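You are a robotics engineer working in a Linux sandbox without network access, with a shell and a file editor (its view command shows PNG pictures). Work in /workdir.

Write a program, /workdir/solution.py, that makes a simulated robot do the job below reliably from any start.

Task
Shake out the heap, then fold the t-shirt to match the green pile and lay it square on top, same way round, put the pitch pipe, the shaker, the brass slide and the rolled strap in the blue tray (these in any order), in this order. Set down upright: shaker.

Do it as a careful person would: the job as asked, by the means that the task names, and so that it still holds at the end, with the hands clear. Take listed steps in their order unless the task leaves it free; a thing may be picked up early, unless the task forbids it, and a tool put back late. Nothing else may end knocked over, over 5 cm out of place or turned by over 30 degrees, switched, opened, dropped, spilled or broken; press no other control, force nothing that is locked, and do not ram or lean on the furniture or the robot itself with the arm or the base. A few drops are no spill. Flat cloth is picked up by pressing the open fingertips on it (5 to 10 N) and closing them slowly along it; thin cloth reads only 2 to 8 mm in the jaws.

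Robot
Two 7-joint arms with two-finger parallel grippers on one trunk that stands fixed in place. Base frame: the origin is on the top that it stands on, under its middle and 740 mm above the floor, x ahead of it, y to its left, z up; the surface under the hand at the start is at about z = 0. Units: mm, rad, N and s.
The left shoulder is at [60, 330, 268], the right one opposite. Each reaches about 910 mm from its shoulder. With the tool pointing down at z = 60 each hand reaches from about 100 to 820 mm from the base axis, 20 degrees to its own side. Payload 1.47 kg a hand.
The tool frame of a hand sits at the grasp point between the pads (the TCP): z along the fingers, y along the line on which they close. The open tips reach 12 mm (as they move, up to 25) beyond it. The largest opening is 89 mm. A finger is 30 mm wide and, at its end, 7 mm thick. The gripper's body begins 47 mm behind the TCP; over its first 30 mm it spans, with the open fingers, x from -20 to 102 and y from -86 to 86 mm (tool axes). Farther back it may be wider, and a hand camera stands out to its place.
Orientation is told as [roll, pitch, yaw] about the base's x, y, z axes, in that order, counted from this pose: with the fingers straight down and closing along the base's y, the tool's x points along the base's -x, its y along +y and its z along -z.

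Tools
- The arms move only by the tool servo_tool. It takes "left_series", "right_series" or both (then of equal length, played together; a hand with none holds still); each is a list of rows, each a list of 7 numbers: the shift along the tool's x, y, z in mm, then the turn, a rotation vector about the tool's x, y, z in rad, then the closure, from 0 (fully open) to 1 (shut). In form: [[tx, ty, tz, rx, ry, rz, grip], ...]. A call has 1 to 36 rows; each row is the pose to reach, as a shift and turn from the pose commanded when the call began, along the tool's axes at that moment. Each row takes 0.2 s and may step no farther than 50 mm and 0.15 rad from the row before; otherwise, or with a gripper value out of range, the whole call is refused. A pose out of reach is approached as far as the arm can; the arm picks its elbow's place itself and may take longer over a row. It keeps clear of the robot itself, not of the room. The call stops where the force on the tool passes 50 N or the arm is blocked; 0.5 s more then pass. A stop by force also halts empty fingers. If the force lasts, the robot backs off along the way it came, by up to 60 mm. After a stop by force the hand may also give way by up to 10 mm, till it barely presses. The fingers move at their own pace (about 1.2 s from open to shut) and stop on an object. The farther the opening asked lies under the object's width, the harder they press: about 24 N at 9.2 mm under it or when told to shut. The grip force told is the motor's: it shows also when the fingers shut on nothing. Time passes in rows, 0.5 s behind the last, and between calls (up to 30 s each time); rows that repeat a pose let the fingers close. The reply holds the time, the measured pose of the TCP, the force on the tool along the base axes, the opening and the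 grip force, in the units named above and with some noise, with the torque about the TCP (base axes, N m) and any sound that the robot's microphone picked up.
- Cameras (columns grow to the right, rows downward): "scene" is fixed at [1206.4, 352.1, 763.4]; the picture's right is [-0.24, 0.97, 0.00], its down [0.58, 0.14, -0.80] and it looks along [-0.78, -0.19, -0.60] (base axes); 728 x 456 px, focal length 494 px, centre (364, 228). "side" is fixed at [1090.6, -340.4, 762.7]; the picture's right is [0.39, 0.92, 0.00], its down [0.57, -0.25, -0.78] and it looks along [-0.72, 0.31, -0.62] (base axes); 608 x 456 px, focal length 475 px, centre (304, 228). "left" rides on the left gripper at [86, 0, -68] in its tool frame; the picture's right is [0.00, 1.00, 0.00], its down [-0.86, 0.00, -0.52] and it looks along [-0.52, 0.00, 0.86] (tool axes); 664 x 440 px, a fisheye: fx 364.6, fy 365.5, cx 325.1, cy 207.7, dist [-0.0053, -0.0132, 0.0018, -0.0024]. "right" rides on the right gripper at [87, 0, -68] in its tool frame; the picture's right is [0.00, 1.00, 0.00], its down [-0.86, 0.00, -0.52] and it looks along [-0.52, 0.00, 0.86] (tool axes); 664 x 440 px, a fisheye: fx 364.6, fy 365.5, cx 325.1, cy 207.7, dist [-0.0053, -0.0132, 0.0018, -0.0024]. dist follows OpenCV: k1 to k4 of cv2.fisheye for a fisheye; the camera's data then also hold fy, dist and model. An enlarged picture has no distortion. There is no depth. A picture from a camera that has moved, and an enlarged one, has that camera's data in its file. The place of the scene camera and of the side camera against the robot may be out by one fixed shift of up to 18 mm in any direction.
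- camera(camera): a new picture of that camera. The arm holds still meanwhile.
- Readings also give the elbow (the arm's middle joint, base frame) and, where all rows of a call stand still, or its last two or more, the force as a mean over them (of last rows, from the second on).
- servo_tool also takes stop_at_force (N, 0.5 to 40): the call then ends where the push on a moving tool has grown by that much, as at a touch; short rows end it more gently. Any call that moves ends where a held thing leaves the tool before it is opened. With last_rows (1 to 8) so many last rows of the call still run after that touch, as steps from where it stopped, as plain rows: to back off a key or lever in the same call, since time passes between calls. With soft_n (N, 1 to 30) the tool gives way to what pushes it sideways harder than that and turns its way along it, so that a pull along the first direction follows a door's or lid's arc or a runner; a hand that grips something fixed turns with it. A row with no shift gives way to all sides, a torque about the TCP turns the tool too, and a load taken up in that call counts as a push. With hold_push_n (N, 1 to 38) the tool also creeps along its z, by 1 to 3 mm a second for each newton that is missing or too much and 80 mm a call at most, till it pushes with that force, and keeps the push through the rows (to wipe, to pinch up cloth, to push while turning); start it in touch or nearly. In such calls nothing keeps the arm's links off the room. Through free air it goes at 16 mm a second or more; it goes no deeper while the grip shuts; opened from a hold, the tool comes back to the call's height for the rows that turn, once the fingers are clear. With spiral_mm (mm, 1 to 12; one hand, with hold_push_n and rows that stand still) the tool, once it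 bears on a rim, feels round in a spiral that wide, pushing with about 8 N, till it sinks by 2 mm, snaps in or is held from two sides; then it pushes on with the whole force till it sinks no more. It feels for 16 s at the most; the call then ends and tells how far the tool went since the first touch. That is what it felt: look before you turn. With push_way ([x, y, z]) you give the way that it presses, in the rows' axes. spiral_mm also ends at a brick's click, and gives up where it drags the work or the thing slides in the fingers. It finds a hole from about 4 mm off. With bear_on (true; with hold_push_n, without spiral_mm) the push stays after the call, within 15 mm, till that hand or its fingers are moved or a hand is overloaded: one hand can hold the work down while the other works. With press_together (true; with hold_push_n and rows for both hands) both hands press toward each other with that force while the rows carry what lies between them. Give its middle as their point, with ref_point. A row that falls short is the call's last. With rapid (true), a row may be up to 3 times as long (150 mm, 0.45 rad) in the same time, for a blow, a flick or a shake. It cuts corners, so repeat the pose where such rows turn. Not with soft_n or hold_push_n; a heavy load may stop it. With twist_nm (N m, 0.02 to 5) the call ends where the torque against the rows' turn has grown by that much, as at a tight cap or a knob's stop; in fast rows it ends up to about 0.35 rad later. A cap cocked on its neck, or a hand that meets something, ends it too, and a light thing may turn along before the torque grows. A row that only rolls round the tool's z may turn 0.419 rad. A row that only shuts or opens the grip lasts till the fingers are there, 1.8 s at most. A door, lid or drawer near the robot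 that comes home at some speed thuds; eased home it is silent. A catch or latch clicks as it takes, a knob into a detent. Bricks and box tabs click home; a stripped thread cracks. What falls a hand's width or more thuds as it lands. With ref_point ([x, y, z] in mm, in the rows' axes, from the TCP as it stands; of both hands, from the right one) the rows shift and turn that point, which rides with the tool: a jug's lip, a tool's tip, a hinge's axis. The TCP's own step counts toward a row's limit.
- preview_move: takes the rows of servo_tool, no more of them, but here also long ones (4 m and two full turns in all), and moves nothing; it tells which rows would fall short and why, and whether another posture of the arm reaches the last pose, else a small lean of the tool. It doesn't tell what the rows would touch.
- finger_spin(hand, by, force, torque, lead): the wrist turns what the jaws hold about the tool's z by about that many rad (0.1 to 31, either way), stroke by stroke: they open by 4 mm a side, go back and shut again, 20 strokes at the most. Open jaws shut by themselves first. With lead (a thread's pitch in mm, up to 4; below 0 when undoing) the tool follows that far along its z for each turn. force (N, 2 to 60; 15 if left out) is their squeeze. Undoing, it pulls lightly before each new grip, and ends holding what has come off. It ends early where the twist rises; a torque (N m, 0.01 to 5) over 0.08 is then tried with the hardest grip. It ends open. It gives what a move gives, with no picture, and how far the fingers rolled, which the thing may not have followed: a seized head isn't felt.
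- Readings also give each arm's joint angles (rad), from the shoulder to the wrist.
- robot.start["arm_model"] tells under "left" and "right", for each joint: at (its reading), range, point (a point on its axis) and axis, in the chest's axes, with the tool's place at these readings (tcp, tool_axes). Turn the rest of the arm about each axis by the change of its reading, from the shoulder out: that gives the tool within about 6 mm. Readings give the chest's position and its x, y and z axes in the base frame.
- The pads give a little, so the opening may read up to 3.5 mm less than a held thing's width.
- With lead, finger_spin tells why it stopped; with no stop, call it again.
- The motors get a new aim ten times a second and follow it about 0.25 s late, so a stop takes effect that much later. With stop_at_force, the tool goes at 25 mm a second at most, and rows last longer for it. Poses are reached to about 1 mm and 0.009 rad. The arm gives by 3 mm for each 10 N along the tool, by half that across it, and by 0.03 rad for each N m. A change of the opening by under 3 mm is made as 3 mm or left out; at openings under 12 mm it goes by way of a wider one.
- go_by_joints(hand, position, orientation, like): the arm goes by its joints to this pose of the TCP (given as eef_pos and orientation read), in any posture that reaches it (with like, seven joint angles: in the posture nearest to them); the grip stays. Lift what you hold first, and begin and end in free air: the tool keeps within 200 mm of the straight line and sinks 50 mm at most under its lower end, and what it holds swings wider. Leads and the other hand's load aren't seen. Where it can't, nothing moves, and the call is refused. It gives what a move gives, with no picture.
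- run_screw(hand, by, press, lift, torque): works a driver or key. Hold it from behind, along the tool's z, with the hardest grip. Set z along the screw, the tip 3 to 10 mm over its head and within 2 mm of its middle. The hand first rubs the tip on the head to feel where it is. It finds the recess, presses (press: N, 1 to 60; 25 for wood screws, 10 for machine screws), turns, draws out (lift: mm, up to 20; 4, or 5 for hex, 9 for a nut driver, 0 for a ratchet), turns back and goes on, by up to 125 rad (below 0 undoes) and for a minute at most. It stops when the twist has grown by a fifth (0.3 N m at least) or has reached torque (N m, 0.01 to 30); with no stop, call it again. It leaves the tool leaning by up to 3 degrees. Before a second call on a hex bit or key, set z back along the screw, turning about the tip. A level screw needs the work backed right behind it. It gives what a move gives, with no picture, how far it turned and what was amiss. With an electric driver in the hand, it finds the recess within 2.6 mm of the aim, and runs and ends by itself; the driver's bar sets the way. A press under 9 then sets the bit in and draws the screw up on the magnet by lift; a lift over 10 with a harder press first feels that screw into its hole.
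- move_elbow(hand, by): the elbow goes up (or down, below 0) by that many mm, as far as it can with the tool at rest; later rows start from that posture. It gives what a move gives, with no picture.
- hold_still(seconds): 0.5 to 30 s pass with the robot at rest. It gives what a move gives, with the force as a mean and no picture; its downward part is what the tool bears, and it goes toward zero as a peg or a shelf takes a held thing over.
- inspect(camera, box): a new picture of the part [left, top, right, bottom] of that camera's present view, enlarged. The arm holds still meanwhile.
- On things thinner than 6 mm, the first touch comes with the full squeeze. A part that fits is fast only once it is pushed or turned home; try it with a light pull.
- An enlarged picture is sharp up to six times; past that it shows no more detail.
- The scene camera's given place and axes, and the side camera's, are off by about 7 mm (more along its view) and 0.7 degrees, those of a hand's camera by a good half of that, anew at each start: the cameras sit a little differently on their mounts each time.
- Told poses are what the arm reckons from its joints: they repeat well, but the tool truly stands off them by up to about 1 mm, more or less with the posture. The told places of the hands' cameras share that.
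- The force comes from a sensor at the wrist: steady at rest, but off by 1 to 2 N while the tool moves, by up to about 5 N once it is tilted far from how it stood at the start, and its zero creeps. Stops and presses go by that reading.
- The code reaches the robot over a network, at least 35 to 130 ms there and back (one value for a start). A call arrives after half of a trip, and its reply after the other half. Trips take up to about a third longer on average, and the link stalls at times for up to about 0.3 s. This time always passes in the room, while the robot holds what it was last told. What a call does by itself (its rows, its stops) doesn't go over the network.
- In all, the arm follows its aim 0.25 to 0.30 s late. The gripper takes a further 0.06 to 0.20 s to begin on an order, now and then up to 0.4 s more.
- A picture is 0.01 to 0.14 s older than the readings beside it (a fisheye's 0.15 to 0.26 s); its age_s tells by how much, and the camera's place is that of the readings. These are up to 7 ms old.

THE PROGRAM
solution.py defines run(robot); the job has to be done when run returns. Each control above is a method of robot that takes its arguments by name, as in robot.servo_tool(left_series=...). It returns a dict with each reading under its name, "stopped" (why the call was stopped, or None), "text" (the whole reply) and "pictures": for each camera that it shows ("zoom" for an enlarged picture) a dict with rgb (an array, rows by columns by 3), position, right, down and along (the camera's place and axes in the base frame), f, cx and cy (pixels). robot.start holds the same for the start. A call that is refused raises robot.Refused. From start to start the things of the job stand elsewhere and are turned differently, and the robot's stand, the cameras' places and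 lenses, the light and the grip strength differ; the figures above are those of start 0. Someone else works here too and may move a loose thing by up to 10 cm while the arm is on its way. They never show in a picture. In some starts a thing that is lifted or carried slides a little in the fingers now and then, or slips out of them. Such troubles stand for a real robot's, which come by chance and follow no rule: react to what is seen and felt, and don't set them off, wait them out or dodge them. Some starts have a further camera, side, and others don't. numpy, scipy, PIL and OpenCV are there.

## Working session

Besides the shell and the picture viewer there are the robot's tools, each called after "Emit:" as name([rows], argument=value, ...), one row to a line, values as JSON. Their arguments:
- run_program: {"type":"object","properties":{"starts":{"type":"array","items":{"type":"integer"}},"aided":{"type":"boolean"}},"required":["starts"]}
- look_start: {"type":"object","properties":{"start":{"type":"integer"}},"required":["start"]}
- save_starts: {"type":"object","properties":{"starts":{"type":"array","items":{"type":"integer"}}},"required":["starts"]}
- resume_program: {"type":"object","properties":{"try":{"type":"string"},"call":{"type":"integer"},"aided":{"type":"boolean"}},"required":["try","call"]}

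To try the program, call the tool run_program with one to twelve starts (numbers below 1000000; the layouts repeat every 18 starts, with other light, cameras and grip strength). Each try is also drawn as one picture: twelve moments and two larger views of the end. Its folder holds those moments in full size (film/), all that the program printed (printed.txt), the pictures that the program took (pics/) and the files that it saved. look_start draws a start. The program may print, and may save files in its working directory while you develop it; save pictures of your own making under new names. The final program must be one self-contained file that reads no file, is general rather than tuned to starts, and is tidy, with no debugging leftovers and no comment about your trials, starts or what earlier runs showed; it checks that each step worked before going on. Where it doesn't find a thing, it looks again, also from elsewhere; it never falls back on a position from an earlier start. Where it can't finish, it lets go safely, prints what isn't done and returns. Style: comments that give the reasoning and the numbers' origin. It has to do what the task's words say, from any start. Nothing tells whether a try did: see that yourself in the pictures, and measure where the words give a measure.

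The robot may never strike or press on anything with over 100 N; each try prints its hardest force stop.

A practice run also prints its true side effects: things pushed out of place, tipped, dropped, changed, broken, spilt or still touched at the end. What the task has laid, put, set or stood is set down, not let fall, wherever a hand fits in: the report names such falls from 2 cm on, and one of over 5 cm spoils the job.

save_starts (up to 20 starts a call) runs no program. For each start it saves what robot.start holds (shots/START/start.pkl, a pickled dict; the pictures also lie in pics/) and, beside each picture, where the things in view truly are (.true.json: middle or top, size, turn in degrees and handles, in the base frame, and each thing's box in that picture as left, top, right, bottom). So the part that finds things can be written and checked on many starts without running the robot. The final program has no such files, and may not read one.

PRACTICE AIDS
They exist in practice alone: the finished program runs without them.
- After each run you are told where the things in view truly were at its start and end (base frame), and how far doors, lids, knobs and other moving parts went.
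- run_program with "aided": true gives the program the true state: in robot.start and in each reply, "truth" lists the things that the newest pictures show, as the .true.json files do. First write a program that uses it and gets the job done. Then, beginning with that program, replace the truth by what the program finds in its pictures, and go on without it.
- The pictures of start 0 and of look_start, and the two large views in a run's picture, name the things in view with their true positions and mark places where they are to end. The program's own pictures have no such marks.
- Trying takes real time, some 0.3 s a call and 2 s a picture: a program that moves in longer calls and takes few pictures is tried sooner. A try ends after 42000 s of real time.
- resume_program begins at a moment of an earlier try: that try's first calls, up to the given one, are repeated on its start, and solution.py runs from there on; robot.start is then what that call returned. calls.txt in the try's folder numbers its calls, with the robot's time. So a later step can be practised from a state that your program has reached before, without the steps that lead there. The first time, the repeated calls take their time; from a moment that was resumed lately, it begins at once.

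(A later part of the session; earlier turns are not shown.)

```bash
cd /workdir; cat dev/e6.py dev/see.py
```

```text
import os, re
SIDE = {'left': 1, 'right': -1}
def other(h): return 'left' if h == 'right' else 'right'
def camera_yaw(d): return heading(-np.asarray(d))
def series(*ways): return {h: [w[h] for w in ways] for h in ways[0]}

def lean_at(h, p, way=None, limit=630):
    d = np.asarray(p[:2]) - SHOULDER[h]
    r = np.linalg.norm(d)
    way = unit(d) if way is None else way * (1 if way @ d > 0 else -1)
    if r < 185:
        return -way * min(0.6, (185 - r) / 150 / max(0.5, way @ d / r))
    return lean_for(h, p, way, limit)

def view_pose(b, h, xy, height=635):
    cam = np.array([xy[0], np.clip(xy[1], SHOULDER[h][1] - 280, SHOULDER[h][1] + 280)])
    return b.pose(h, p=[cam[0] - 56, cam[1], height - 94], yaw=np.pi, lean=[0.37, 0], grip=0)

def park_pose(b, h):
    return b.pose(h, p=[330, SIDE[h] * 580, 380], lean=[0, 0], yaw=np.pi, grip=0)

def look(b, xy, height=635, h=None):
    h = h or ('left' if xy[1] > 0 else 'right')
    goal = {h: view_pose(b, h, xy, height), other(h): park_pose(b, other(h))}
    b.fast({k: [b.pose(k, z=max(b.aim[k][2], 170)), g, g] for k, g in goal.items()})
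    b.zoom(h, [140, 0, 510, 350])
    return b.cam(h)

def shirt(b, pic, pile):
    plan = Plan(pic)
    cam = pic['position']
    foot = rect_corners(pile[0], pile[1], pile[2] + 14, pile[3] + 14)
    top = cam[:2] + (foot - cam[:2]) * (cam[2] - 4) / (cam[2] - 52)
    hide = plan.fill(cv2.convexHull(np.float32(np.vstack([foot, top])))[:, 0])
    return plan, plan.outlines(plan.green & ~hide)[0]

def pinch_pose(b, h, xy, d, w, floor=0.3, least=0.0):
    a = b.pose(h, p=[*xy, 25], yaw=camera_yaw(d), grip=1 - w / 89)
    a[3:5] = lean_at(h, a, d)
    if np.hypot(*a[3:5]) < abs(least): a[3:5] = least * d
    R = tool_axes(a[3:6])
    a[:3] = np.r_[xy, floor + 15 * abs(R[2, 0])] - 24.5 * R[:, 2]
    return a

def press(b, poses, want=5.5):
    go = {}
    for h in HANDS:
        if h in poses:
            a = poses[h]
            high = b.pose(h, base=a, by=[0, 0, 150]); need = lean_for(h, high, limit=625)
            if np.hypot(*need) > np.hypot(*a[3:5]): high[3:5] = need
            go[h] = [high, b.pose(h, base=a, by=[0, 0, 100])]
        else:
            go[h] = [park_pose(b, h)] * 2
    b.fast({h: [b.pose(h, z=max(b.aim[h][2], 150))] + g for h, g in go.items()})
    zero = {h: b.force(h)[2] for h in poses}
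    b.go({h: [b.pose(h, base=a, by=[0, 0, 30]), b.pose(h, base=a, by=[0, 0, 9]), a] for h, a in poses.items()})
    for _ in range(2):
        f = {h: b.force(h)[2] - zero[h] for h in poses}
        off = {h: b.pose(h, by=[0, 0, np.clip((f[h] - want) * 0.33, -2.0, 9)]) for h in poses if not 0.4 * want < f[h] < 2 * want}
        if not off: break
        b.go(off)

def shut_and(b, goals, **kw):
    for h in goals: b.aim[h][6] = 1
    goals = {h: [np.r_[g[:6], 1] for g in gs] for h, gs in goals.items()}
    paths = b.lines(goals, **kw)
    return b.play({h: [b.aim[h].copy()] + p for h, p in paths.items()})

def release(b, hands, by={}, w=38):
    b.go({h: [b.pose(h, grip=1 - w / 89), b.pose(h, grip=1 - w / 89, by=[*by.get(h, [0, 0]), 25]), b.pose(h, grip=1 - w / 89, by=[*by.get(h, [0, 0]), 70])] for h in hands})

def both(b, x, yc, half, z):
    out = {}
    for h in HANDS:
        a = b.pose(h, p=[x, yc + SIDE[h] * half, z], yaw=SIDE[h] * np.pi / 2)
        a[3:5] = lean_at(h, a, limit=600)
        out[h] = a
    return out

def arc(b, h, Q, end_z, rise=0.72, lean=None):
    a = b.aim[h]
    P, span = a[:2], np.linalg.norm(Q - a[:2])
    out = []
    for t in np.linspace(0, np.pi, max(5, int(span / 30)) + 1)[1:]:
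        g = a.copy()
        g[:2] = (P + Q) / 2 - (Q - P) / 2 * np.cos(t)
        g[2] = a[2] + (rise * span / 2 + 8) * np.sin(t) + (end_z - a[2]) * t / np.pi
        g[3:5] = lean_at(h, g, limit=622) + (0 if lean is None else lean)
        out.append(g)
    return out

def handy(*points):
    def cost(h):
        r = [np.linalg.norm(p - SHOULDER[h]) for p in points]
        return max(max(r) - 640, (200 - min(r)) * 2, 0) + 0.01 * max(r)
    return min(HANDS, key=cost)

class Frame:
    def __init__(s, c):
        i, j = np.argmax(c @ [1, 0.6]), np.argmax(c @ [1, -0.6])
        o, u = (c[i] + c[j]) / 2, -perp(unit(c[i] - c[j]))
        U, V = (c - o) @ u, (c - o) @ perp(u)
        fits = [np.polyfit(U[m], V[m], 1) for k in (1, -1) for m in [(U < -25) & (U > -200) & (k * V > 100)]]
        slope, mid = np.mean(fits, 0)
        s.o, s.u = o + mid * perp(u), unit(u + slope * perp(u))
        s.v = perp(s.u)
        s.half = (fits[0][1] - fits[1][1]) / 2
        s.ends(c)
    def ends(s, c):
        U, V = s.uv(c).T
        s.neck = U[np.abs(V) < 80].min(); s.hem = np.median(U[(np.abs(V) < 70) & (U > U.max() - 40)])
    def uv(s, c): return np.stack([(c - s.o) @ s.u, (c - s.o) @ s.v], -1)
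    def xy(s, u, v): return s.o + u * s.u + v * s.v

def fold_point(b, F, u, v, v2, end_z, w=26):
    P, Q = F.xy(u, v), F.xy(u, v2)
    h = handy(P, Q)
    press(b, {h: pinch_pose(b, h, P, F.u, w)})
    shut_and(b, {h: arc(b, h, Q, end_z)})
    release(b, [h], {h: 10 * unit(Q - P)})

VAR = {0: ('plain', 0, 'sleeves', 'T1'), 1: ('early', 0, 'sleeves', 'T2'), 2: ('fast', 0, 'hem', 'T1'), 3: ('early', 0, 'sleeves', 'T3'),
       4: ('fast', 0, 'sleeves', 'T2'), 5: ('plain', 1, 'sleeves', 'T1'), 7: ('early', 0, 'hem', 'T2'), 9: ('fast', 0, 'sleeves', 'T4'),
       10: ('plain', 1, 'sleeves', 'T2'), 11: ('early', 0, 'sleeves', 'T1'), 12: ('plain', 1, 'hem', 'T3'), 16: ('fast', 0, 'sleeves', 'T1')}

def run(robot):
    b = Bot(robot)
    n = int(re.search(r'start(\d+)', os.getcwd()).group(1))
    V = VAR[n]; log(n, V, time.strftime('%H:%M:%S'))
    b.fast({h: [view_pose(b, h, [400, SIDE[h] * 380])] * 2 for h in HANDS})
    pics = {h: b.cam(h) for h in HANDS}
    plan = Plan(pics['right'], z=30)
    pile_c, heap = sorted(plan.outlines(plan.green, 12000)[:2], key=rect_fill, reverse=True)
    b.fast({'right': [view_pose(b, 'right', pile_c.mean(0) + [20, 0], 450)] * 2})
    plan = Plan(b.cam('right'), z=47)
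    pile = box_of(min(plan.outlines(plan.green), key=lambda c: np.linalg.norm(c.mean(0) - pile_c.mean(0))), [1, 0])
    log('pile', pile)
    left_edge = min(thing(robot.start, k)['centre'][1] - 25 for k in ('shaker', 'rolled strap'))
    right_edge = rect_corners(*pile)[:, 1].max() + 20
    lane = min((left_edge + right_edge) / 2, right_edge + 245)
    log('lane', lane, left_edge, right_edge)
    # A
    b.fast({'right': [view_pose(b, 'right', heap.mean(0), 420)] * 2})
    plan, c = shirt(b, b.cam('right'), pile)
    far = c[:, 0].max()
    i, j = far_tips(c)
    R = corner_spot(c, j)
    def tip(c, i): return c[i] + 18 * bisector(c, i), bisector(c, i)
    L = tip(c, i)
    def need(xy): return np.hypot(*lean_for('left', [*xy, 20], limit=630))
    sketch('s0', plan, [c], [L[0], R[0], *c[corners(c)]])
    if need(L[0]) > 0.79:
        to = L[0].copy()
        while need(to) > 0.55: to[1] += 5
        log('drag', to - L[0])
        press(b, {'right': pinch_pose(b, 'right', *L, 26, least=0.4)}, want=4)
        shut_and(b, {'right': [b.pose('right', by=[-5, 15, 8]), b.pose('right', by=[*(to - L[0] + [-10, 8]), 5])]})
        release(b, ['right'])
        b.fast({'right': [view_pose(b, 'right', heap.mean(0) + [0, 20], 420)] * 2})
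        tipL, old = c[i] + to - L[0] + [-10, 0], c[(j + np.arange(-4, 60)) % len(c)]
        plan, c = shirt(b, b.cam('right'), pile)
        shifts = np.mgrid[-40:41:2, -20:81:2].reshape(2, -1).T
        from scipy.spatial import cKDTree
        s = shifts[np.argmin(np.minimum(cKDTree(c).query(old[None] + shifts[:, None])[0], 10).mean(1))]
        ids = corners(c)
        i, j = (min(ids, key=lambda k: np.linalg.norm(c[k] - t)) for t in (tipL, old[4] + s))
        log('moved', s, c[i] - tipL, c[j] - old[4] - s)
        L, R = tip(c, i), corner_spot(c, j)
    if need(L[0]) > 0.3: L = L[0], unit(L[0] - SHOULDER['left'])
    sketch('s1', plan, [c], [L[0], R[0]])
    press(b, {'left': pinch_pose(b, 'left', *L, 26, least=0.35), 'right': pinch_pose(b, 'right', *R, 26)}, want=4.5)
    yc = np.clip(lane, -120, 170)
    up = {h: b.pose(h, by=[-25, 30 * SIDE[h] + 30, 130]) for h in HANDS}
    shut_and(b, series(up, both(b, 520, yc, 200, 430)))
    b.go({h: b.pose(h, by=[0, SIDE[h] * 75, 0]) for h in HANDS}, step=5, stop_at_force=2.5)
    half = (b.aim['left'][1] - b.aim['right'][1]) / 2 - 4
    b.play(series(*[both(b, 520, yc, half, z) for z in (340, 430, 340, 430, 430)]), rapid=True)
    b.cam('scene')
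    # B
    x0 = min(far - 15, 680); x1 = max(x0 - 340, 290)
    b.go(series(both(b, x0, lane, half, 360), both(b, x0 - 255, lane, half - 20, 130), both(b, x1, lane, min(half, 185), 48)))
    release(b, HANDS)
    plan, c = shirt(b, look(b, [450, lane]), pile)
    i, j = np.argmax(c @ [1, 0.6]), np.argmax(c @ [1, -0.6])
    d = unit(c[i] - c[j])
    L, R = c[i] - 18 * d + 11 * perp(d), c[j] + 18 * d + 11 * perp(d)
    sketch('s2', plan, [c], [L, R]); log('hem', c[i], c[j], np.linalg.norm(c[i] - c[j]))
    if not 280 < np.linalg.norm(c[i] - c[j]) < 340: return
    # C
    press(b, {'left': pinch_pose(b, 'left', L, -d, 26), 'right': pinch_pose(b, 'right', R, d, 26)})
    half = np.linalg.norm(L - R) / 2 + 2
    xh = min(far - 35, 670)
    shut_and(b, series(both(b, L[0] - 130, lane, half, 220), both(b, 300, lane, half, 485)))
    b.play(series(*[both(b, 300, lane, half, z) for z in (420, 510, 420, 510, 510)]), rapid=True)
    b.cam('scene')
    if V[0] == 'fast':
        b.go(series(both(b, 190, lane, half, 465)))
        b.play(series(*[both(b, 190 + (xh - 190) * k, lane, half, 465 + (38 - 465) * m) for k, m in ((.24, .16), (.47, .38), (.69, .62), (.87, .84), (1, 1), (1, 1))]), rapid=True)
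    elif V[0] == 'early':
        b.go(series(both(b, 165, lane, half, 440), both(b, xh - 245, lane, half, 285), both(b, xh, lane, half, 36)))
    else:
        b.go(series(both(b, 200, lane, half, 450), both(b, xh, lane, half, 36)))
    release(b, HANDS, {h: [10, 0] for h in HANDS})
    plan, c = shirt(b, look(b, [430, lane]), pile)
    F = Frame(c); log('frame', F.o, F.u, F.half, F.neck, F.hem)
    sketch('s3', plan, [c], [F.xy(F.neck, 0), F.xy(F.hem, 0)])
    if V[1]:
        U, W = F.uv(c).T
        spots = {}
        for h in HANDS:
            k = np.argmax(np.where(U < F.neck + 185, SIDE[h] * W + 0.6 * U, -1e9))
            spots[h] = F.xy(U[k] - 12, W[k] - SIDE[h] * 11)
        press(b, {h: pinch_pose(b, h, spots[h], F.u, 26) for h in HANDS})
        shut_and(b, {h: [b.pose(h, by=[-15, 0, 40]), b.pose(h, by=[-45, SIDE[h] * 12, 85]), b.pose(h, by=[-45, SIDE[h] * 12, 85]), b.pose(h, by=[-25, SIDE[h] * 12, 45]), b.pose(h, by=[0, SIDE[h] * 5, 9])] for h in HANDS})
        release(b, HANDS, {h: [0, SIDE[h] * 8] for h in HANDS})
        plan, c = shirt(b, look(b, [430, lane]), pile)
        F = Frame(c); sketch('s3b', plan, [c], list(spots.values()))
    # D, E
    f = 88
    def sleeves(c):
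        U, W = F.uv(c).T
        for k, s in enumerate((1, -1)):
            i = np.argmax(np.where((U > F.neck + 50) & (U < F.neck + 150), s * W - 0.7 * np.abs(U - F.neck - 90), -1e9))
            v = s * W[i] - 13
            log('sleeve', s, U[i] - F.neck, v)
            fold_point(b, F, U[i] + 4, s * v, s * (2 * f - v + 18), 36 + 5 * k)
    def hems(c):
        U, W = F.uv(c).T
        for s in (1, -1):
            i = np.argmax(np.where(U > F.hem - 120, s * W + 0.8 * U, -1e9))
            log('hem corner', s, U[i] - F.hem, W[i])
            if s * W[i] > f + 14:
                P = (U[i] - 16, W[i] - s * 11)
                fold_point(b, F, P[0], P[1], s * (2 * f - (F.half - 11) + 16), 36)
    for k, step in enumerate((sleeves, hems) if V[2] == 'sleeves' else (hems, sleeves, hems)):
        step(c)
        plan, c = shirt(b, look(b, [430, lane]), pile)
        sketch(f's4{k}', plan, [c, np.array([F.xy(u, v) for u, v in ((F.neck, f), (F.hem, f), (F.hem, -f), (F.neck, -f))])])
    F.ends(c); log('strip', F.neck, F.hem, time.strftime('%H:%M:%S'))
    # F
    T = 218
    if V[3] == 'T2':
        u0, u1, vv, w = F.hem - 13, F.neck + 28 + 24, 62, 28
    else:
        u0, u1, vv, w = F.neck + 24, F.hem + 2 * (T + 6) - (F.hem - F.neck) - 36, 66, 30
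    out = {h: SIDE[h] * F.v for h in HANDS}
    press(b, {h: pinch_pose(b, h, F.xy(u0, SIDE[h] * vv), out[h], w, floor=2.5, least=-0.15) for h in HANDS})
    shut_and(b, {h: arc(b, h, F.xy(u1, SIDE[h] * (vv + 4)), 44, lean=-0.15 * out[h]) for h in HANDS})
    release(b, HANDS, {h: np.sign(u1 - u0) * 10 * F.u for h in HANDS})
    plan, c = shirt(b, look(b, [430 if V[3] == 'T2' else 520, lane], 540), pile)
    C, u, length, width = box_of(c, F.u); log('packet', C, u, length, width)
    sketch('s5', plan, [c, rect_corners(C, u, length, width)])
    # G
    h = 'right'; P, a = pile[0], pile[1]; top = 50
    def at(xy, z, d):
        g = b.pose(h, p=[*xy, z], yaw=camera_yaw(d))
        g[3:5] = lean_at(h, g, limit=615)
        return g
    if V[3] in ('T1', 'T2'):
        depth, w = (15, 40) if V[3] == 'T1' else (40, 40)
        G = C - (length / 2 - depth) * u
        press(b, {h: pinch_pose(b, h, G, perp(u), w, floor=4)}, want=7)
        shut_and(b, {h: [at(G + 25 * u, 90, perp(u)), at(G + 130 * u, 240, perp(u)), at(G + 150 * u, 330, perp(u))]})
        b.cam('scene'); b.cam('side')
        if V[3] == 'T1':
            end = P - (length / 2 - 32) * a
            b.go({h: [at(P + (length / 2 + 45) * a, 330, perp(a)), at(P + (length / 2 + 45) * a, 25 + top + length - 45, perp(a)), at(end + 40 * a, 25 + top + 40, perp(a)), at(end, 25 + top + 12, perp(a))]})
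            way = -a
        else:
            end = P + (length / 2 - 57) * a
            start = P - (length / 2 - 5) * a
            b.go({h: [at(start + 60 * a, 330, perp(a)), at(start, 25 + top + length - 55, perp(a)), at(end, 25 + top + 12, perp(a))]})
            way = a
    else:
        G = C - (width / 2 - 30) * perp(u)
        press(b, {h: pinch_pose(b, h, G, u, 56, floor=9)}, want=8)
        end = P - (width / 2 - 52) * perp(a); way = -perp(a)
        if V[3] == 'T3':
            shut_and(b, {h: [at(G - 15 * perp(u), 75, u)]})
            b.go({h: [at(P + 200 * perp(a), 100, a), at(end + 40 * perp(a), 110, a), at(end, 25 + top + 16, a)]}, step=30)
        else:
            shut_and(b, {h: [at(G + 20 * perp(u), 90, u), at(G + 100 * perp(u), 280, u)]})
            b.cam('scene'); b.cam('side')
            b.go({h: [at(P + 140 * perp(a), 280, a), at(P + 140 * perp(a), 25 + top + width - 65, a), at(end, 25 + top + 16, a)]})
    b.cam('scene')
    release(b, [h], {h: 12 * way}, w=50)
    pic = look(b, P + [20, 0], 470, h)
    plan = Plan(pic, z=68)
    c = plan.outlines(plan.green)[0]
    log('final', box_of(c, a), time.strftime('%H:%M:%S'))
    sketch('s6', plan, [c, rect_corners(*pile)])

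def unit(v):
    return np.asarray(v, float) / (np.linalg.norm(v) + 1e-9)

def perp(v):
    return np.array([-v[1], v[0]])

def heading(v):
    return np.arctan2(v[1], v[0])

class Plan:
    """A picture redrawn from straight above on the level z; rows go along x, columns along y."""
    def __init__(self, pic, z=4.0, box=(60, 780, -850, 850), mm=2.0):
        self.origin, self.mm = np.array([box[0], box[2]], float), mm
        x, y = np.meshgrid(np.arange(box[0], box[1], mm), np.arange(box[2], box[3], mm), indexing="ij")
        self.xy = np.stack([x, y], -1)
        uv = project(pic, np.dstack([x, y, np.full_like(x, z)])).astype(np.float32)
        self.rgb = cv2.remap(cv2.GaussianBlur(pic["rgb"], (0, 0), 0.7), uv[..., 0], uv[..., 1], cv2.INTER_LINEAR)
        r, g, b = self.rgb.astype(np.float32).transpose(2, 0, 1)
        self.green = (g > 1.05 * r + 2) & (g > 1.2 * b + 2)

    def cell(self, xy):
        return (np.asarray(xy)[..., ::-1] - self.origin[::-1]) / self.mm

    def fill(self, poly):
        m = np.zeros(self.green.shape, np.uint8)
        cv2.fillPoly(m, [np.round(self.cell(poly)).astype(np.int32)], 1)
        return m > 0

    def outlines(self, mask, least=3000):
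        m = cv2.morphologyEx(mask.astype(np.uint8), cv2.MORPH_OPEN, np.ones((3, 3), np.uint8))
        m = cv2.morphologyEx(m, cv2.MORPH_CLOSE, np.ones((3, 3), np.uint8))
        found = [c[:, 0, ::-1] * self.mm + self.origin for c in cv2.findContours(m, cv2.RETR_EXTERNAL, cv2.CHAIN_APPROX_NONE)[0]]
        return sorted([resample(c) for c in found if len(c) > 3 and area(c) > least], key=area, reverse=True)

def area(poly):
    return cv2.contourArea(np.float32(poly))

def resample(poly, step=2.0):
    """Evenly spaced points, anticlockwise: the inside lies to the left."""
    if cv2.contourArea(np.float32(poly), True) < 0:
        poly = poly[::-1]
    p = np.vstack([poly, poly[:1]])
    s = np.r_[0, np.cumsum(np.linalg.norm(np.diff(p, axis=0), axis=1))]
    t = np.arange(0, s[-1], step)
    return np.c_[np.interp(t, s, p[:, 0]), np.interp(t, s, p[:, 1])]

def corners(c, arm=9, least=0.7):
    a, b = c - np.roll(c, arm, 0), np.roll(c, -arm, 0) - c
    turn = np.arctan2(a[:, 0] * b[:, 1] - a[:, 1] * b[:, 0], (a * b).sum(1))
    peak = np.max([np.roll(turn, k) for k in range(-arm + 2, arm - 1)], 0)
    return [i for i in range(len(c)) if turn[i] >= peak[i] and turn[i] > least]

def straight_run(c, i, way, slack=5.0):
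    n = len(c)
    for k in range(8, n // 2):
        seg = c[(i + way * np.arange(k + 1)) % n] - c[i]
        if np.abs(seg @ perp(unit(seg[-1]))).max() > slack:
            break
    return 2.0 * k

def corner_spot(c, i, along=20.0, inward=9.0):
    """Where to pinch at corner i, and the way of the edge from the corner."""
    way = max((1, -1), key=lambda w: straight_run(c, i, w))
    d = unit(c[(i + way * 20) % len(c)] - c[(i + way * 2) % len(c)])
    return c[i] + along * d + inward * way * perp(d), d

def bisector(c, i):
    return unit(unit(c[(i + 10) % len(c)] - c[i]) + unit(c[i - 10] - c[i]))

def far_tips(c):
    ids = corners(c)
    i, j = max(((i, j) for i in ids for j in ids), key=lambda k: np.linalg.norm(c[k[0]] - c[k[1]]) + 0.3 * (c[k[0], 1] - c[k[1], 1]))
    return i, j

def rect_fill(c):
    (_, _), (w, h), _ = cv2.minAreaRect(np.float32(c))
    return area(c) / (w * h)

def rect_corners(centre, axis, length, width):
    return np.array([centre + a * length / 2 * axis + b * width / 2 * perp(axis) for a, b in ((1, 1), (-1, 1), (-1, -1), (1, -1))])

def box_of(c, near):
    """Smallest rectangle round c: centre, its axis nearest to the way `near`, length, width."""
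    a = np.radians(cv2.minAreaRect(np.float32(c))[2])
    axis = max((np.array([np.cos(a + k * np.pi / 2), np.sin(a + k * np.pi / 2)]) for k in range(4)), key=lambda v: v @ near)
    u, v = c @ axis, c @ perp(axis)
    return (u.max() + u.min()) / 2 * axis + (v.max() + v.min()) / 2 * perp(axis), axis, np.ptp(u), np.ptp(v)

def sketch(name, plan, lines=(), points=()):
    k = plan.mm
    im = cv2.resize(plan.rgb[:, :, ::-1], None, fx=k, fy=k, interpolation=cv2.INTER_CUBIC)
    im = np.clip(im * 1.3, 0, 255).astype(np.uint8)
    for l in lines: cv2.polylines(im, [np.round((plan.cell(l) + .5) * k).astype(np.int32)], True, (0, 255, 255), 1)
    for p in points: cv2.circle(im, tuple(int(v) for v in (plan.cell(p) + .5) * k), 4, (0, 0, 255), -1)
    cv2.imwrite(name + '.jpg', im[::-1, ::-1])
```

```bash
cd /workdir; for d in runs/012*; do echo "== $d"; grep -E "^mount|^pile|TROUBLE|LEFT OUT" $d/log.txt | cut -c1-260; done; cat dev/e7p.py dev/tr.py dev/util.py
```

```text
== runs/012_start18
mount [-0.11  0.3   0.04 -3.35 -2.96  0.92] [28, 8] 2.5433672896137978 0.44588913091996574
mount [-0.41  0.27  0.09  0.59 -0.43  2.42] [56, 19] 5.707681733520971 0.3239437470408859
pile Box(centre=array([ 314.52, -246.59]), axis=array([0.95, 0.33]), length=np.float64(214.7103486319474), width=np.float64(176.73033741790013)) 19.0 None
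pile Box(centre=array([ 316.8 , -246.03]), axis=array([0.94, 0.33]), length=np.float64(211.51344382822492), width=np.float64(174.8176064253179)) 19.5 {'name': 'folded green t-shirt', 'centre': [316.0, -242.0, 18.0], 'size': [189.0, 229.0, 21.0], 'yaw': -74.0, 
LEFT OUT ['shaker']
== runs/012_start19
mount [-0.62 -0.01  0.01  1.6  -4.92  2.87] [36, 17] 3.4269748805837423 0.6594386355070867
mount [-0.14 -0.06 -0.02  3.23  4.04  2.82] [65, 17] 7.031313030198461 0.4477392318939053
pile Box(centre=array([ 286.69, -325.6 ]), axis=array([ 0.99, -0.12]), length=np.float64(217.25688911744425), width=np.float64(179.30353789936)) -6.6 None
pile Box(centre=array([ 288.18, -326.  ]), axis=array([ 0.99, -0.11]), length=np.float64(215.87113630798459), width=np.float64(179.40576622477585)) -6.5 {'name': 'folded green t-shirt', 'centre': [288.0, -330.0, 18.0], 'size': [189.0, 229.0, 21.0], 'yaw': -100
TROUBLE the rolled strap was missed
LEFT OUT ['pitch pipe', 'shaker']
== runs/012_start20
mount [ 0.07 -0.02 -0.    2.09  0.02  0.79] [17, 17] 1.703449509211822 0.3410735681596009
mount [-0.19  0.22  0.03  1.82  0.5   1.33] [49, 22] 4.898221975486422 0.18482225661328755
pile Box(centre=array([ 289.03, -469.2 ]), axis=array([1.  , 0.06]), length=np.float64(211.817267846781), width=np.float64(174.90714422336669)) 3.3 None
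pile Box(centre=array([ 291. , -469.5]), axis=array([1.  , 0.06]), length=np.float64(208.53638200158596), width=np.float64(173.08851457795964)) 3.7 {'name': 'folded green t-shirt', 'centre': [291.0, -466.0, 18.0], 'size': [189.0, 229.0, 21.0], 'yaw': -90.0, 't
LEFT OUT []
== runs/012_start23
mount [-0.34 -0.24 -0.06  4.33 -2.8   0.65] [33, 11] 3.256015949929747 0.41134021386758945
mount [-0.01 -0.4  -0.05 -4.32 -1.06  0.14] [49, 0] 4.928283396738607 0.14661462127111236
pile Box(centre=array([ 348. , -364.2]), axis=array([ 0.97, -0.24]), length=np.float64(214.339437000962), width=np.float64(176.56258349062054)) -13.7 None
pile Box(centre=array([ 349.97, -365.35]), axis=array([ 0.97, -0.24]), length=np.float64(211.3693732590101), width=np.float64(175.46858011412849)) -13.9 {'name': 'folded green t-shirt', 'centre': [349.0, -366.0, 18.0], 'size': [189.0, 229.0, 21.0], 'yaw': -107
TROUBLE the brass slide has moved
TROUBLE the brass slide has moved
TROUBLE a move was stopped: stopped in row 5 (left hand): the held thing left the tool; the commanded pose is now the measured one
TROUBLE the brass slide has moved
TROUBLE the brass slide has moved
TROUBLE the brass slide has moved
TROUBLE the brass slide has moved
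TROUBLE the brass slide has moved
TROUBLE the brass slide has moved
TROUBLE the brass slide has moved
TROUBLE the brass slide has moved
LEFT OUT ['pitch pipe', 'brass slide', 'rolled strap', 'shaker']
== runs/012_start24
mount [-0.38 -0.2  -0.05  1.53 -4.51  0.63] [28, 13] 0.897958014099359 0.3427697985882219
mount [ -0.41   0.32   0.05   0.53 -48.07 274.87] [45, 22] 8.675200008579594 0.11809080428095403
== runs/012_start25
mount [-0.34  0.27  0.04 -1.66 -7.02  0.23] [32, 2] 4.774750062874432 0.3146704407146217
mount [ 0.21 -0.1  -0.02  2.66  0.37  0.5 ] [38, 5] 2.835919217271311 0.16278579629980072
pile Box(centre=array([273.12, -91.05]), axis=array([ 1.  , -0.06]), length=np.float64(211.73891547874345), width=np.float64(174.69233767514913)) -3.4 None
pile Box(centre=array([274.36, -92.01]), axis=array([ 1.  , -0.05]), length=np.float64(208.62218905929342), width=np.float64(173.27807815700345)) -3.1 {'name': 'folded green t-shirt', 'centre': [273.0, -93.0, 18.0], 'size': [189.0, 229.0, 21.0], 'yaw': -96.0, 
TROUBLE a move was stopped: stopped in row 5 (left hand): the held thing left the tool; the commanded pose is now the measured one
TROUBLE a move was stopped: stopped in row 5 (left hand): the held thing left the tool; the commanded pose is now the measured one
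TROUBLE the shaker was missed
LEFT OUT ['shaker']
== runs/012_start27
mount [-0.81  0.14  0.02  1.19 -5.13  0.97] [21, 19] 4.573518719579951 0.4313200881964292
mount [-0.33  0.42  0.04 -1.3   2.67  1.39] [49, 11] 1.9890601936262442 0.2713513552076563
pile Box(centre=array([ 314.12, -444.9 ]), axis=array([ 0.94, -0.34]), length=np.float64(215.2945054485835), width=np.float64(177.20069430609604)) -20.0 None
pile Box(centre=array([ 314.91, -446.73]), axis=array([ 0.94, -0.33]), length=np.float64(212.98703157984568), width=np.float64(176.2393565480094)) -19.1 {'name': 'folded green t-shirt', 'centre': [314.0, -439.0, 18.0], 'size': [189.0, 229.0, 21.0], 'yaw': -113
TROUBLE the shaker was missed
LEFT OUT ['shaker']
== runs/012_start29
mount [-0.48  0.2   0.03  1.59  0.88  1.23] [24, 14] 6.701342495530042 0.4254661862526916
mount [-0.08  0.17  0.03 -0.92  4.6   1.05] [44, 22] 4.386968398004484 0.14602947484036122
pile Box(centre=array([ 345.15, -464.42]), axis=array([ 1.  , -0.08]), length=np.float64(216.4082594304033), width=np.float64(178.49964254865245)) -4.8 None
pile Box(centre=array([ 346.41, -466.11]), axis=array([ 1.  , -0.07]), length=np.float64(214.89186771094597), width=np.float64(178.36291558298973)) -4.2 {'name': 'folded green t-shirt', 'centre': [345.0, -469.0, 18.0], 'size': [189.0, 229.0, 21.0], 'yaw': -98.
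TROUBLE the brass slide has moved
LEFT OUT ['shaker']
== runs/012_start34
mount [-0.1   0.12  0.02 -1.66  3.24  1.64] [20, 24] 5.964753338405188 0.4122154292299264
mount [-0.29 -0.42 -0.05  0.14 -1.02  0.66] [47, 31] 4.236810792435733 0.1534922777239558
pile Box(centre=array([ 239.76, -569.2 ]), axis=array([ 0.94, -0.35]), length=np.float64(215.4969641731505), width=np.float64(178.0737401958633)) -20.2 None
pile Box(centre=array([ 241.94, -570.71]), axis=array([ 0.94, -0.33]), length=np.float64(214.0516225391329), width=np.float64(176.9391167950796)) -19.5 {'name': 'folded green t-shirt', 'centre': [241.0, -566.0, 18.0], 'size': [189.0, 229.0, 21.0], 'yaw': -113.
LEFT OUT ['shaker']
== runs/012_start37
mount [-0.09  0.15  0.01  1.94 -0.35  1.08] [29, 16] 1.5661393168536506 0.4443438118738072
mount [-0.52  0.29  0.03  1.82 -3.73  0.77] [58, 20] 3.959330988727487 0.32837338669860117
pile Box(centre=array([ 287.39, -326.64]), axis=array([ 0.99, -0.12]), length=np.float64(214.90340022817242), width=np.float64(177.13614163811366)) -7.2 None
pile Box(centre=array([ 289.39, -326.8 ]), axis=array([ 0.99, -0.11]), length=np.float64(213.83324352795418), width=np.float64(175.92732197133662)) -6.2 {'name': 'folded green t-shirt', 'centre': [288.0, -330.0, 18.0], 'size': [189.0, 229.0, 21.0], 'yaw': -100
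LEFT OUT ['shaker']
== runs/012_start40
mount [-0.1   0.21  0.03  1.84  1.48  0.63] [30, 3] 1.7658264127065308 0.2634095554867315
mount [-0.03 -0.13 -0.04  0.19 -7.69  1.58] [42, 14] 9.418035149336134 0.28824168999751976
pile Box(centre=array([ 332.07, -200.97]), axis=array([ 0.94, -0.34]), length=np.float64(215.5061708556475), width=np.float64(177.2626727868587)) -20.0 None
pile Box(centre=array([ 333.21, -202.01]), axis=array([ 0.95, -0.32]), length=np.float64(212.82187347855182), width=np.float64(175.35130825442133)) -18.9 {'name': 'folded green t-shirt', 'centre': [333.0, -196.0, 18.0], 'size': [189.0, 229.0, 21.0], 'yaw': -11
LEFT OUT ['shaker']
== runs/012_start52
mount [-0.45 -0.55 -0.06  1.79  0.92  1.66] [17, 22] 5.371064434126609 0.45279629356701123
mount [-0.28  0.6   0.06 -1.95  1.43  1.11] [51, 20] 3.313514219399025 0.1288798493294081
pile Box(centre=array([ 240.21, -569.78]), axis=array([ 0.94, -0.34]), length=np.float64(217.31563815538738), width=np.float64(178.8677865070867)) -19.9 None
pile Box(centre=array([ 241.54, -571.46]), axis=array([ 0.95, -0.32]), length=np.float64(216.94758780046453), width=np.float64(178.74055560880504)) -18.7 {'name': 'folded green t-shirt', 'centre': [241.0, -566.0, 18.0], 'size': [189.0, 229.0, 21.0], 'yaw': -11
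LEFT OUT ['shaker']
import os,re
SIDE = {'left': 1, 'right': -1}
def camera_yaw(d): return heading(-np.asarray(d))
def series(*ways): return {h: [w[h] for w in ways] for h in ways[0]}
PILES={0:(318,-247,19),1:(289,-328,-8),2:(291,-470,2),3:(363,-249,3),4:(335,-202,-21),5:(351,-368,-15),6:(315,-309,13),7:(275,-93,-6),9:(315,-446,-20),10:(330,-397,4),11:(347,-467,-6),12:(331,-386,24),13:(355,-366,-21),15:(305,-212,-2),16:(243,-573,-21)}
def reach_lean(h,p,base,limit=622):
    way=unit(np.asarray(p[:2])-SHOULDER[h]); ts=np.arange(0,1.3,.03)
    ds=np.array([wrist_distance(h,p,base+t*way) for t in ts])
    return base+ts[np.argmax(ds<=max(limit,ds.min()))]*way
def pair(b,c,u,z,back=0,out=.15,half=66,backR=None):
    g={}
    for h in HANDS:
        v=SIDE[h]*perp(u); a=b.pose(h,p=[*(c+half*v),z],yaw=camera_yaw(v),grip=.95)
        a[3:5]=reach_lean(h,a,-(back if h=='left' or backR is None else backR)*u-out*v); g[h]=a
    return g
def prev(b,goals):
    paths=b.lines(goals,step=70,turn=.3); args={}
    for h,path in paths.items():
        a=b.aim[h]; R=tool_axes(a[3:6])
        args[h+'_series']=[[float(v) for v in [*(R.T@(p[:3]-a[:3])),*Rotation.from_matrix(R.T@tool_axes(p[3:6])).as_rotvec(),p[6]]] for p in path]
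    try: t=b.robot.preview_move(**args)['text']
    except b.robot.Refused as e: return 'REF '+str(e)[:50]
    if 'short' not in t: return 'ok'
    if not hasattr(b,'said'): b.said=1; log(t)
    out=[]
    for line in t.split('\n'):
        m=re.findall(r"row (\d+): ([^;]*); short by ([0-9.]+)",line)
        if m:
            k=max(m,key=lambda q:float(q[2])); out.append(f"{line[0]}{k[0]}/{len(path)} {k[1].replace('the arm would meet the ','')[:9]} {k[2]}")
    return ','.join(out) or t[:80]
def run(robot):
    b=Bot(robot); n=int(re.search(r'start(\d+)',os.getcwd()).group(1))
    X=np.array([1.,0])
    b.fast({h:[b.pose(h,p=[400,SIDE[h]*380,300],yaw=np.pi,lean=[0,0],grip=0)]*2 for h in HANDS})
    mine=list(PILES)[n::4] if n<4 else []
    for k in mine:
        P=np.array(PILES[k][:2],float); a=np.radians(PILES[k][2]); u=np.array([np.cos(a),np.sin(a)])
        lane=P[1]+370
        b.fast(series(pair(b,np.array([450,lane]),X,330,half=170))); b.go(series(pair(b,np.array([500,lane]),X,300)))
        for back in (0,.3,.6,.9):
            r=[prev(b,series(pair(b,P+90*u,u,290,0,out),pair(b,P-105*u,u,260,back,out),pair(b,P+55*u,u,88,0,out))) for out in (.15,.3)]
            t=[prev(b,series(pair(b,P+110*u,u,290,0,out),pair(b,P+110*u,u,260,0,out),pair(b,P-90*u,u,88,back,out))) for out in (.15,.3)]
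            log(k,back,'C',r,'T',t)
    if n>=4:
        for lane in ((-186,-100,-40) if n==4 else (60,170,270)):
            b.fast(series(pair(b,np.array([400,lane]),X,330,half=170))); b.go(series(pair(b,np.array([400,lane]),X,200)))
            for x in (190,220,250):
                log(lane,x,[(back,out,prev(b,series(pair(b,np.array([x,lane]),X,120,back,out),pair(b,np.array([x,lane]),X,28,back,out)))) for back in (-.4,0,.3,.6) for out in (.15,.3)])
import sys; sys.path.insert(0,'dev')
from util import *
def truth(n):
    out={}
    for f in glob.glob(f'shots/{n}/pics/*.true.json'):
        t=json.load(open(f))
        for k in (t if isinstance(t,list) else t.get('things',t)):
            if k['name'].startswith('folded') and k['centre'][2]<30: continue
            out[k['name']]=k
    return out
if __name__=='__main__':
  for n in range(18):
    T=truth(n); p=T['folded green t-shirt']; P=np.array(p['centre'][:2]); a=np.radians(p['yaw']+90); u=np.array([np.cos(a),np.sin(a)]); v=np.array([-u[1],u[0]])
    L=P+75*u+66*v; R0=P-100*u-66*v; L0=P-100*u+66*v
    h=T['green t-shirt']; s=pickle.load(open(f'shots/{n}/start.pkl','rb'))
    ly=min(T[k]['centre'][1] for k in ('shaker','rolled strap','pitch pipe','brass slide'))
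    print(n,P,round(np.degrees(a)),'Lend d',round(np.linalg.norm(L-SHOULDER['left'])),'lean',np.hypot(*lean_for('left',[*L,90],limit=628)).round(2),'| start r R',round(np.linalg.norm(R0-SHOULDER['right'])),'L',round(np.linalg.norm(L0-SHOULDER['right'])),'far',np.max(np.array(h['corners'])[:,0]),'things y',ly,'tray',T['lesson box']['top'], np.round(s['chest axes'][0],3), s['chest position'])
import json, sys, glob, os
sys.path.insert(0,'/workdir/dev')
from base import *
def load(png):
    p = json.load(open(png[:-4]+'.json'))
    for k in ('position','right','down','along','dist'):
        if k in p: p[k]=np.array(p[k],float)
    p['rgb']=cv2.imread(png)[:,:,::-1].copy()
    return p
def ortho(pic, x0,x1,y0,y1, z=0, s=1.0):
    # rows: x from far (x1) to near (x0); cols: y from left (y1) to right (y0)
    X,Y=np.meshgrid(np.arange(x1,x0,-1/s),np.arange(y1,y0,-1/s),indexing='ij')
    uv=project(pic,np.stack([X,Y,np.full_like(X,z)],-1)).astype(np.float32)
    return cv2.remap(pic['rgb'],uv[...,0],uv[...,1],cv2.INTER_LINEAR)
```

```bash
cd /workdir; grep -vE "^  t=" runs/012_start18/log.txt | cut -c1-220 | tail -42; ls runs/012_start18 runs/012_start18/pics | head -70; cat /tmp/t.py; cat dev/mont.py
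```

```text
   see ('rolle', 2.0, [416.0, 452.0], None) ('shake', 0.8, [218.0, 402.0], None)
SKETCH 13 things [ 60.   -51.35] (580, 760) 04:06:25
   err rolled strap [-1.67 -3.07] 0
   err shaker [-0.81  0.88] 0
   err tray [-1.54 -1.62] (array([ 1.  , -0.05]), np.float64(156.44474373219498), np.float64(147.30494715144215))
  TRUTH [[551.0, -367.0, 2.0], [607.0, -366.0, 1.0], [652.0, -457.0, 1.0], [558.0, -285.0, 5.0]] [712.0, -367.0, 2.0] 120.0 0.21
   see ('rolle', 0.5, [417.0, 456.0], None) ('pitch', 6.5, [198.0, 802.0], None) ('pitch', 5.4, [113.0, 821.0], None) ('shake', 65.4, [470.0, 799.0], array([1., 0.])) ('shake', 0.8, [216.0, 401.0], None) ('brass', 7.2, [
SKETCH 14 things [60.   57.85] (580, 760) 04:06:35
   err shaker [-2.67 -0.22] 0
   err rolled strap [-1.27  0.92] 0
   err tray [-2.17  0.15] (array([ 1.  , -0.04]), np.float64(154.25523828054276), np.float64(143.34427696555656))
grasp shaker 5.1 [1. 0.] 0 59.6
  TRUTH [[551.0, -367.0, 2.0], [607.0, -366.0, 1.0], [652.0, -457.0, 1.0], [558.0, -285.0, 5.0]] [712.0, -367.0, 2.0] 120.0 0.21
   see ('shake', 0.5, [218.0, 400.0], None) ('brass', 8.1, [43.0, 777.0], array([0.71, 0.71]))
SKETCH 15 things [60.   22.95] (580, 760) 04:06:45
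   errnear shaker [-0.61 -0.93]
   set shaker True -1.0159667968749986
  TRUTH [[551.0, -367.0, 2.0], [607.0, -366.0, 1.0], [652.0, -457.0, 1.0], [558.0, -285.0, 5.0]] [712.0, -367.0, 2.0] 120.0 0.21
   see ('rolle', 0.4, [418.0, 455.0], None) ('pitch', 6.0, [169.0, 798.0], None) ('pitch', 7.8, [245.0, 800.0], None) ('pitch', 7.6, [97.0, 803.0], None) ('shake', 56.6, [490.0, 796.0], array([1., 0.])) ('brass', 2.8, [4
SKETCH 16 things [60.   54.44] (580, 760) 04:08:00
   err brass slide [-76.14   3.92] 0
   err rolled strap [-0.27  0.09] 0
   err tray [-1.06  0.68] (array([ 1.  , -0.04]), np.float64(155.67900182453417), np.float64(146.950129413568))
  TRUTH [[551.0, -367.0, 2.0], [607.0, -366.0, 1.0], [652.0, -457.0, 1.0], [558.0, -285.0, 5.0]] [712.0, -367.0, 2.0] 120.0 0.21
   see ('rolle', 1.1, [417.0, 458.0], None) ('pitch', 25.0, [124.0, 890.0], None) ('pitch', 28.6, [226.0, 858.0], None) ('pitch', 1.2, [491.0, 447.0], None) ('shake', 65.3, [474.0, 859.0], array([1., 0.])) ('brass', 2.7,
SKETCH 17 things [ 60.   165.65] (580, 760) 04:08:07
   err brass slide [-73.41   2.37] 0
   err pitch pipe [-0.46 -1.41] 0
   err rolled strap [-0.72  2.58] 0
   err tray [-1.25  2.79] (array([ 1.  , -0.05]), np.float64(156.5781863519719), np.float64(147.61787310115648))
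  TRUTH [[551.0, -367.0, 2.0], [607.0, -366.0, 1.0], [652.0, -457.0, 1.0], [558.0, -285.0, 5.0]] [712.0, -367.0, 2.0] 120.0 0.21
   see ('rolle', 2.2, [419.0, 450.0], None)
SKETCH 18 things [ 60.   -55.65] (580, 760) 04:08:15
   err rolled strap [ 0.55 -4.63] 0
   err tray [ 0.06 -2.89] (array([ 1.  , -0.05]), np.float64(156.0511346862193), np.float64(147.71708888180177))
  TRUTH [[551.0, -367.0, 2.0], [607.0, -366.0, 1.0], [652.0, -457.0, 1.0], [558.0, -285.0, 5.0]] [712.0, -367.0, 2.0] 120.0 0.21
   see ('rolle', 0.8, [419.0, 456.0], None) ('pitch', 6.1, [223.0, 801.0], None) ('shake', 59.3, [482.0, 800.0], array([1., 0.])) ('brass', 1.1, [413.0, 391.0], None) ('brass', 8.7, [250.0, 785.0], array([0.87, 0.5 ]))
SKETCH 19 things [60.   55.35] (580, 760) 04:08:23
   err brass slide [-75.13   8.24] 0
   err rolled strap [0.88 1.14] 0
   err tray [-0.11  1.41] (array([ 1.  , -0.05]), np.float64(153.5890887954995), np.float64(144.0765701264724))
LEFT OUT ['shaker']
runs/012_start18:
calls.txt
film
film.png
k01_things.jpg
k02_things.jpg
k03_things.jpg
k04_things.jpg
k05_things.jpg
k06_things.jpg
k07_things.jpg
k08_things.jpg
k09_things.jpg
k10_things.jpg
k11_things.jpg
k12_things.jpg
k13_things.jpg
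k14_things.jpg
k15_things.jpg
k16_things.jpg
k17_things.jpg
k18_things.jpg
k19_things.jpg
log.txt
pics
printed.txt
solution.py

runs/012_start18/pics:
000_left.json
000_left.png
000_right.json
000_right.png
000_scene.json
000_scene.png
000_side.json
000_side.png
002_left.json
002_left.png
003_right.json
003_right.png
006_left.json
006_left.png
007_right.json
007_right.png
009_left.json
009_left.png
010_right.json
010_right.png
013_left.json
013_left.png
014_right.json
014_right.png
016_left.json
016_left.png
017_right.json
017_right.png
019_right.json
019_right.png
022_right.json
022_right.png
024_left.json
024_left.png
027_left.json
027_left.png
038_left.json
038_left.png
042_left.json
042_left.png
053_left.json
import sys; sys.path.insert(0,'/workdir/dev')
from tr import truth, load, glob
import os; os.makedirs('/tmp/w',exist_ok=True); os.chdir('/workdir')
fs=sorted(glob.glob('/workdir/runs/010_start*/pics/002_left.png')+glob.glob('/workdir/runs/006_start*/pics/002_left.png'))+['/workdir/runs/009_start1/pics/134_left.png','/workdir/runs/009_start16/pics/133_left.png']
Ts={n:truth(n) for n in range(18)}
os.chdir('/tmp/w')
exec(open('/workdir/src/a_core.py').read()+open('/workdir/src/c_things.py').read())
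L=[]
def log(*a): L.append(a)
for f in fs:
    n=int(f.split('start')[1].split('/')[0]); T=Ts[n]; L.clear(); t0=time.time()
    tray,th=find_things(load(f))
    print(n,round(time.time()-t0,2),tray and (tray.centre-T['lesson box']['top'][:2]).round(),tray and (round(tray.length),round(tray.width)),[ (k[:3],(t.xy-T[k]['centre'][:2]).round().tolist(),'L' if t.lying is not None else '') for k,t in th.items()],[q[1] for a in L if a[0]=='   see' for q in a[1:]])
import sys,cv2,numpy as np
# usage: mont.py out cols width files...
out,cols,w=sys.argv[1],int(sys.argv[2]),int(sys.argv[3])
ims=[]
for f in sys.argv[4:]:
    im=cv2.imread(f); im=cv2.resize(im,(w,int(im.shape[0]*w/im.shape[1])),interpolation=cv2.INTER_AREA)
    cv2.putText(im,f.split('/')[-1][:-4],(3,14),0,0.5,(0,255,255),1); ims.append(im)
rows=[]
for i in range(0,len(ims),cols):
    r=ims[i:i+cols]; h=max(x.shape[0] for x in r)
    r=[cv2.copyMakeBorder(x,0,h-x.shape[0],0,0,0) for x in r]+[np.zeros((h,w,3),np.uint8)]*(cols-len(r))
    rows.append(np.hstack(r))
cv2.imwrite(out,np.vstack(rows))
```

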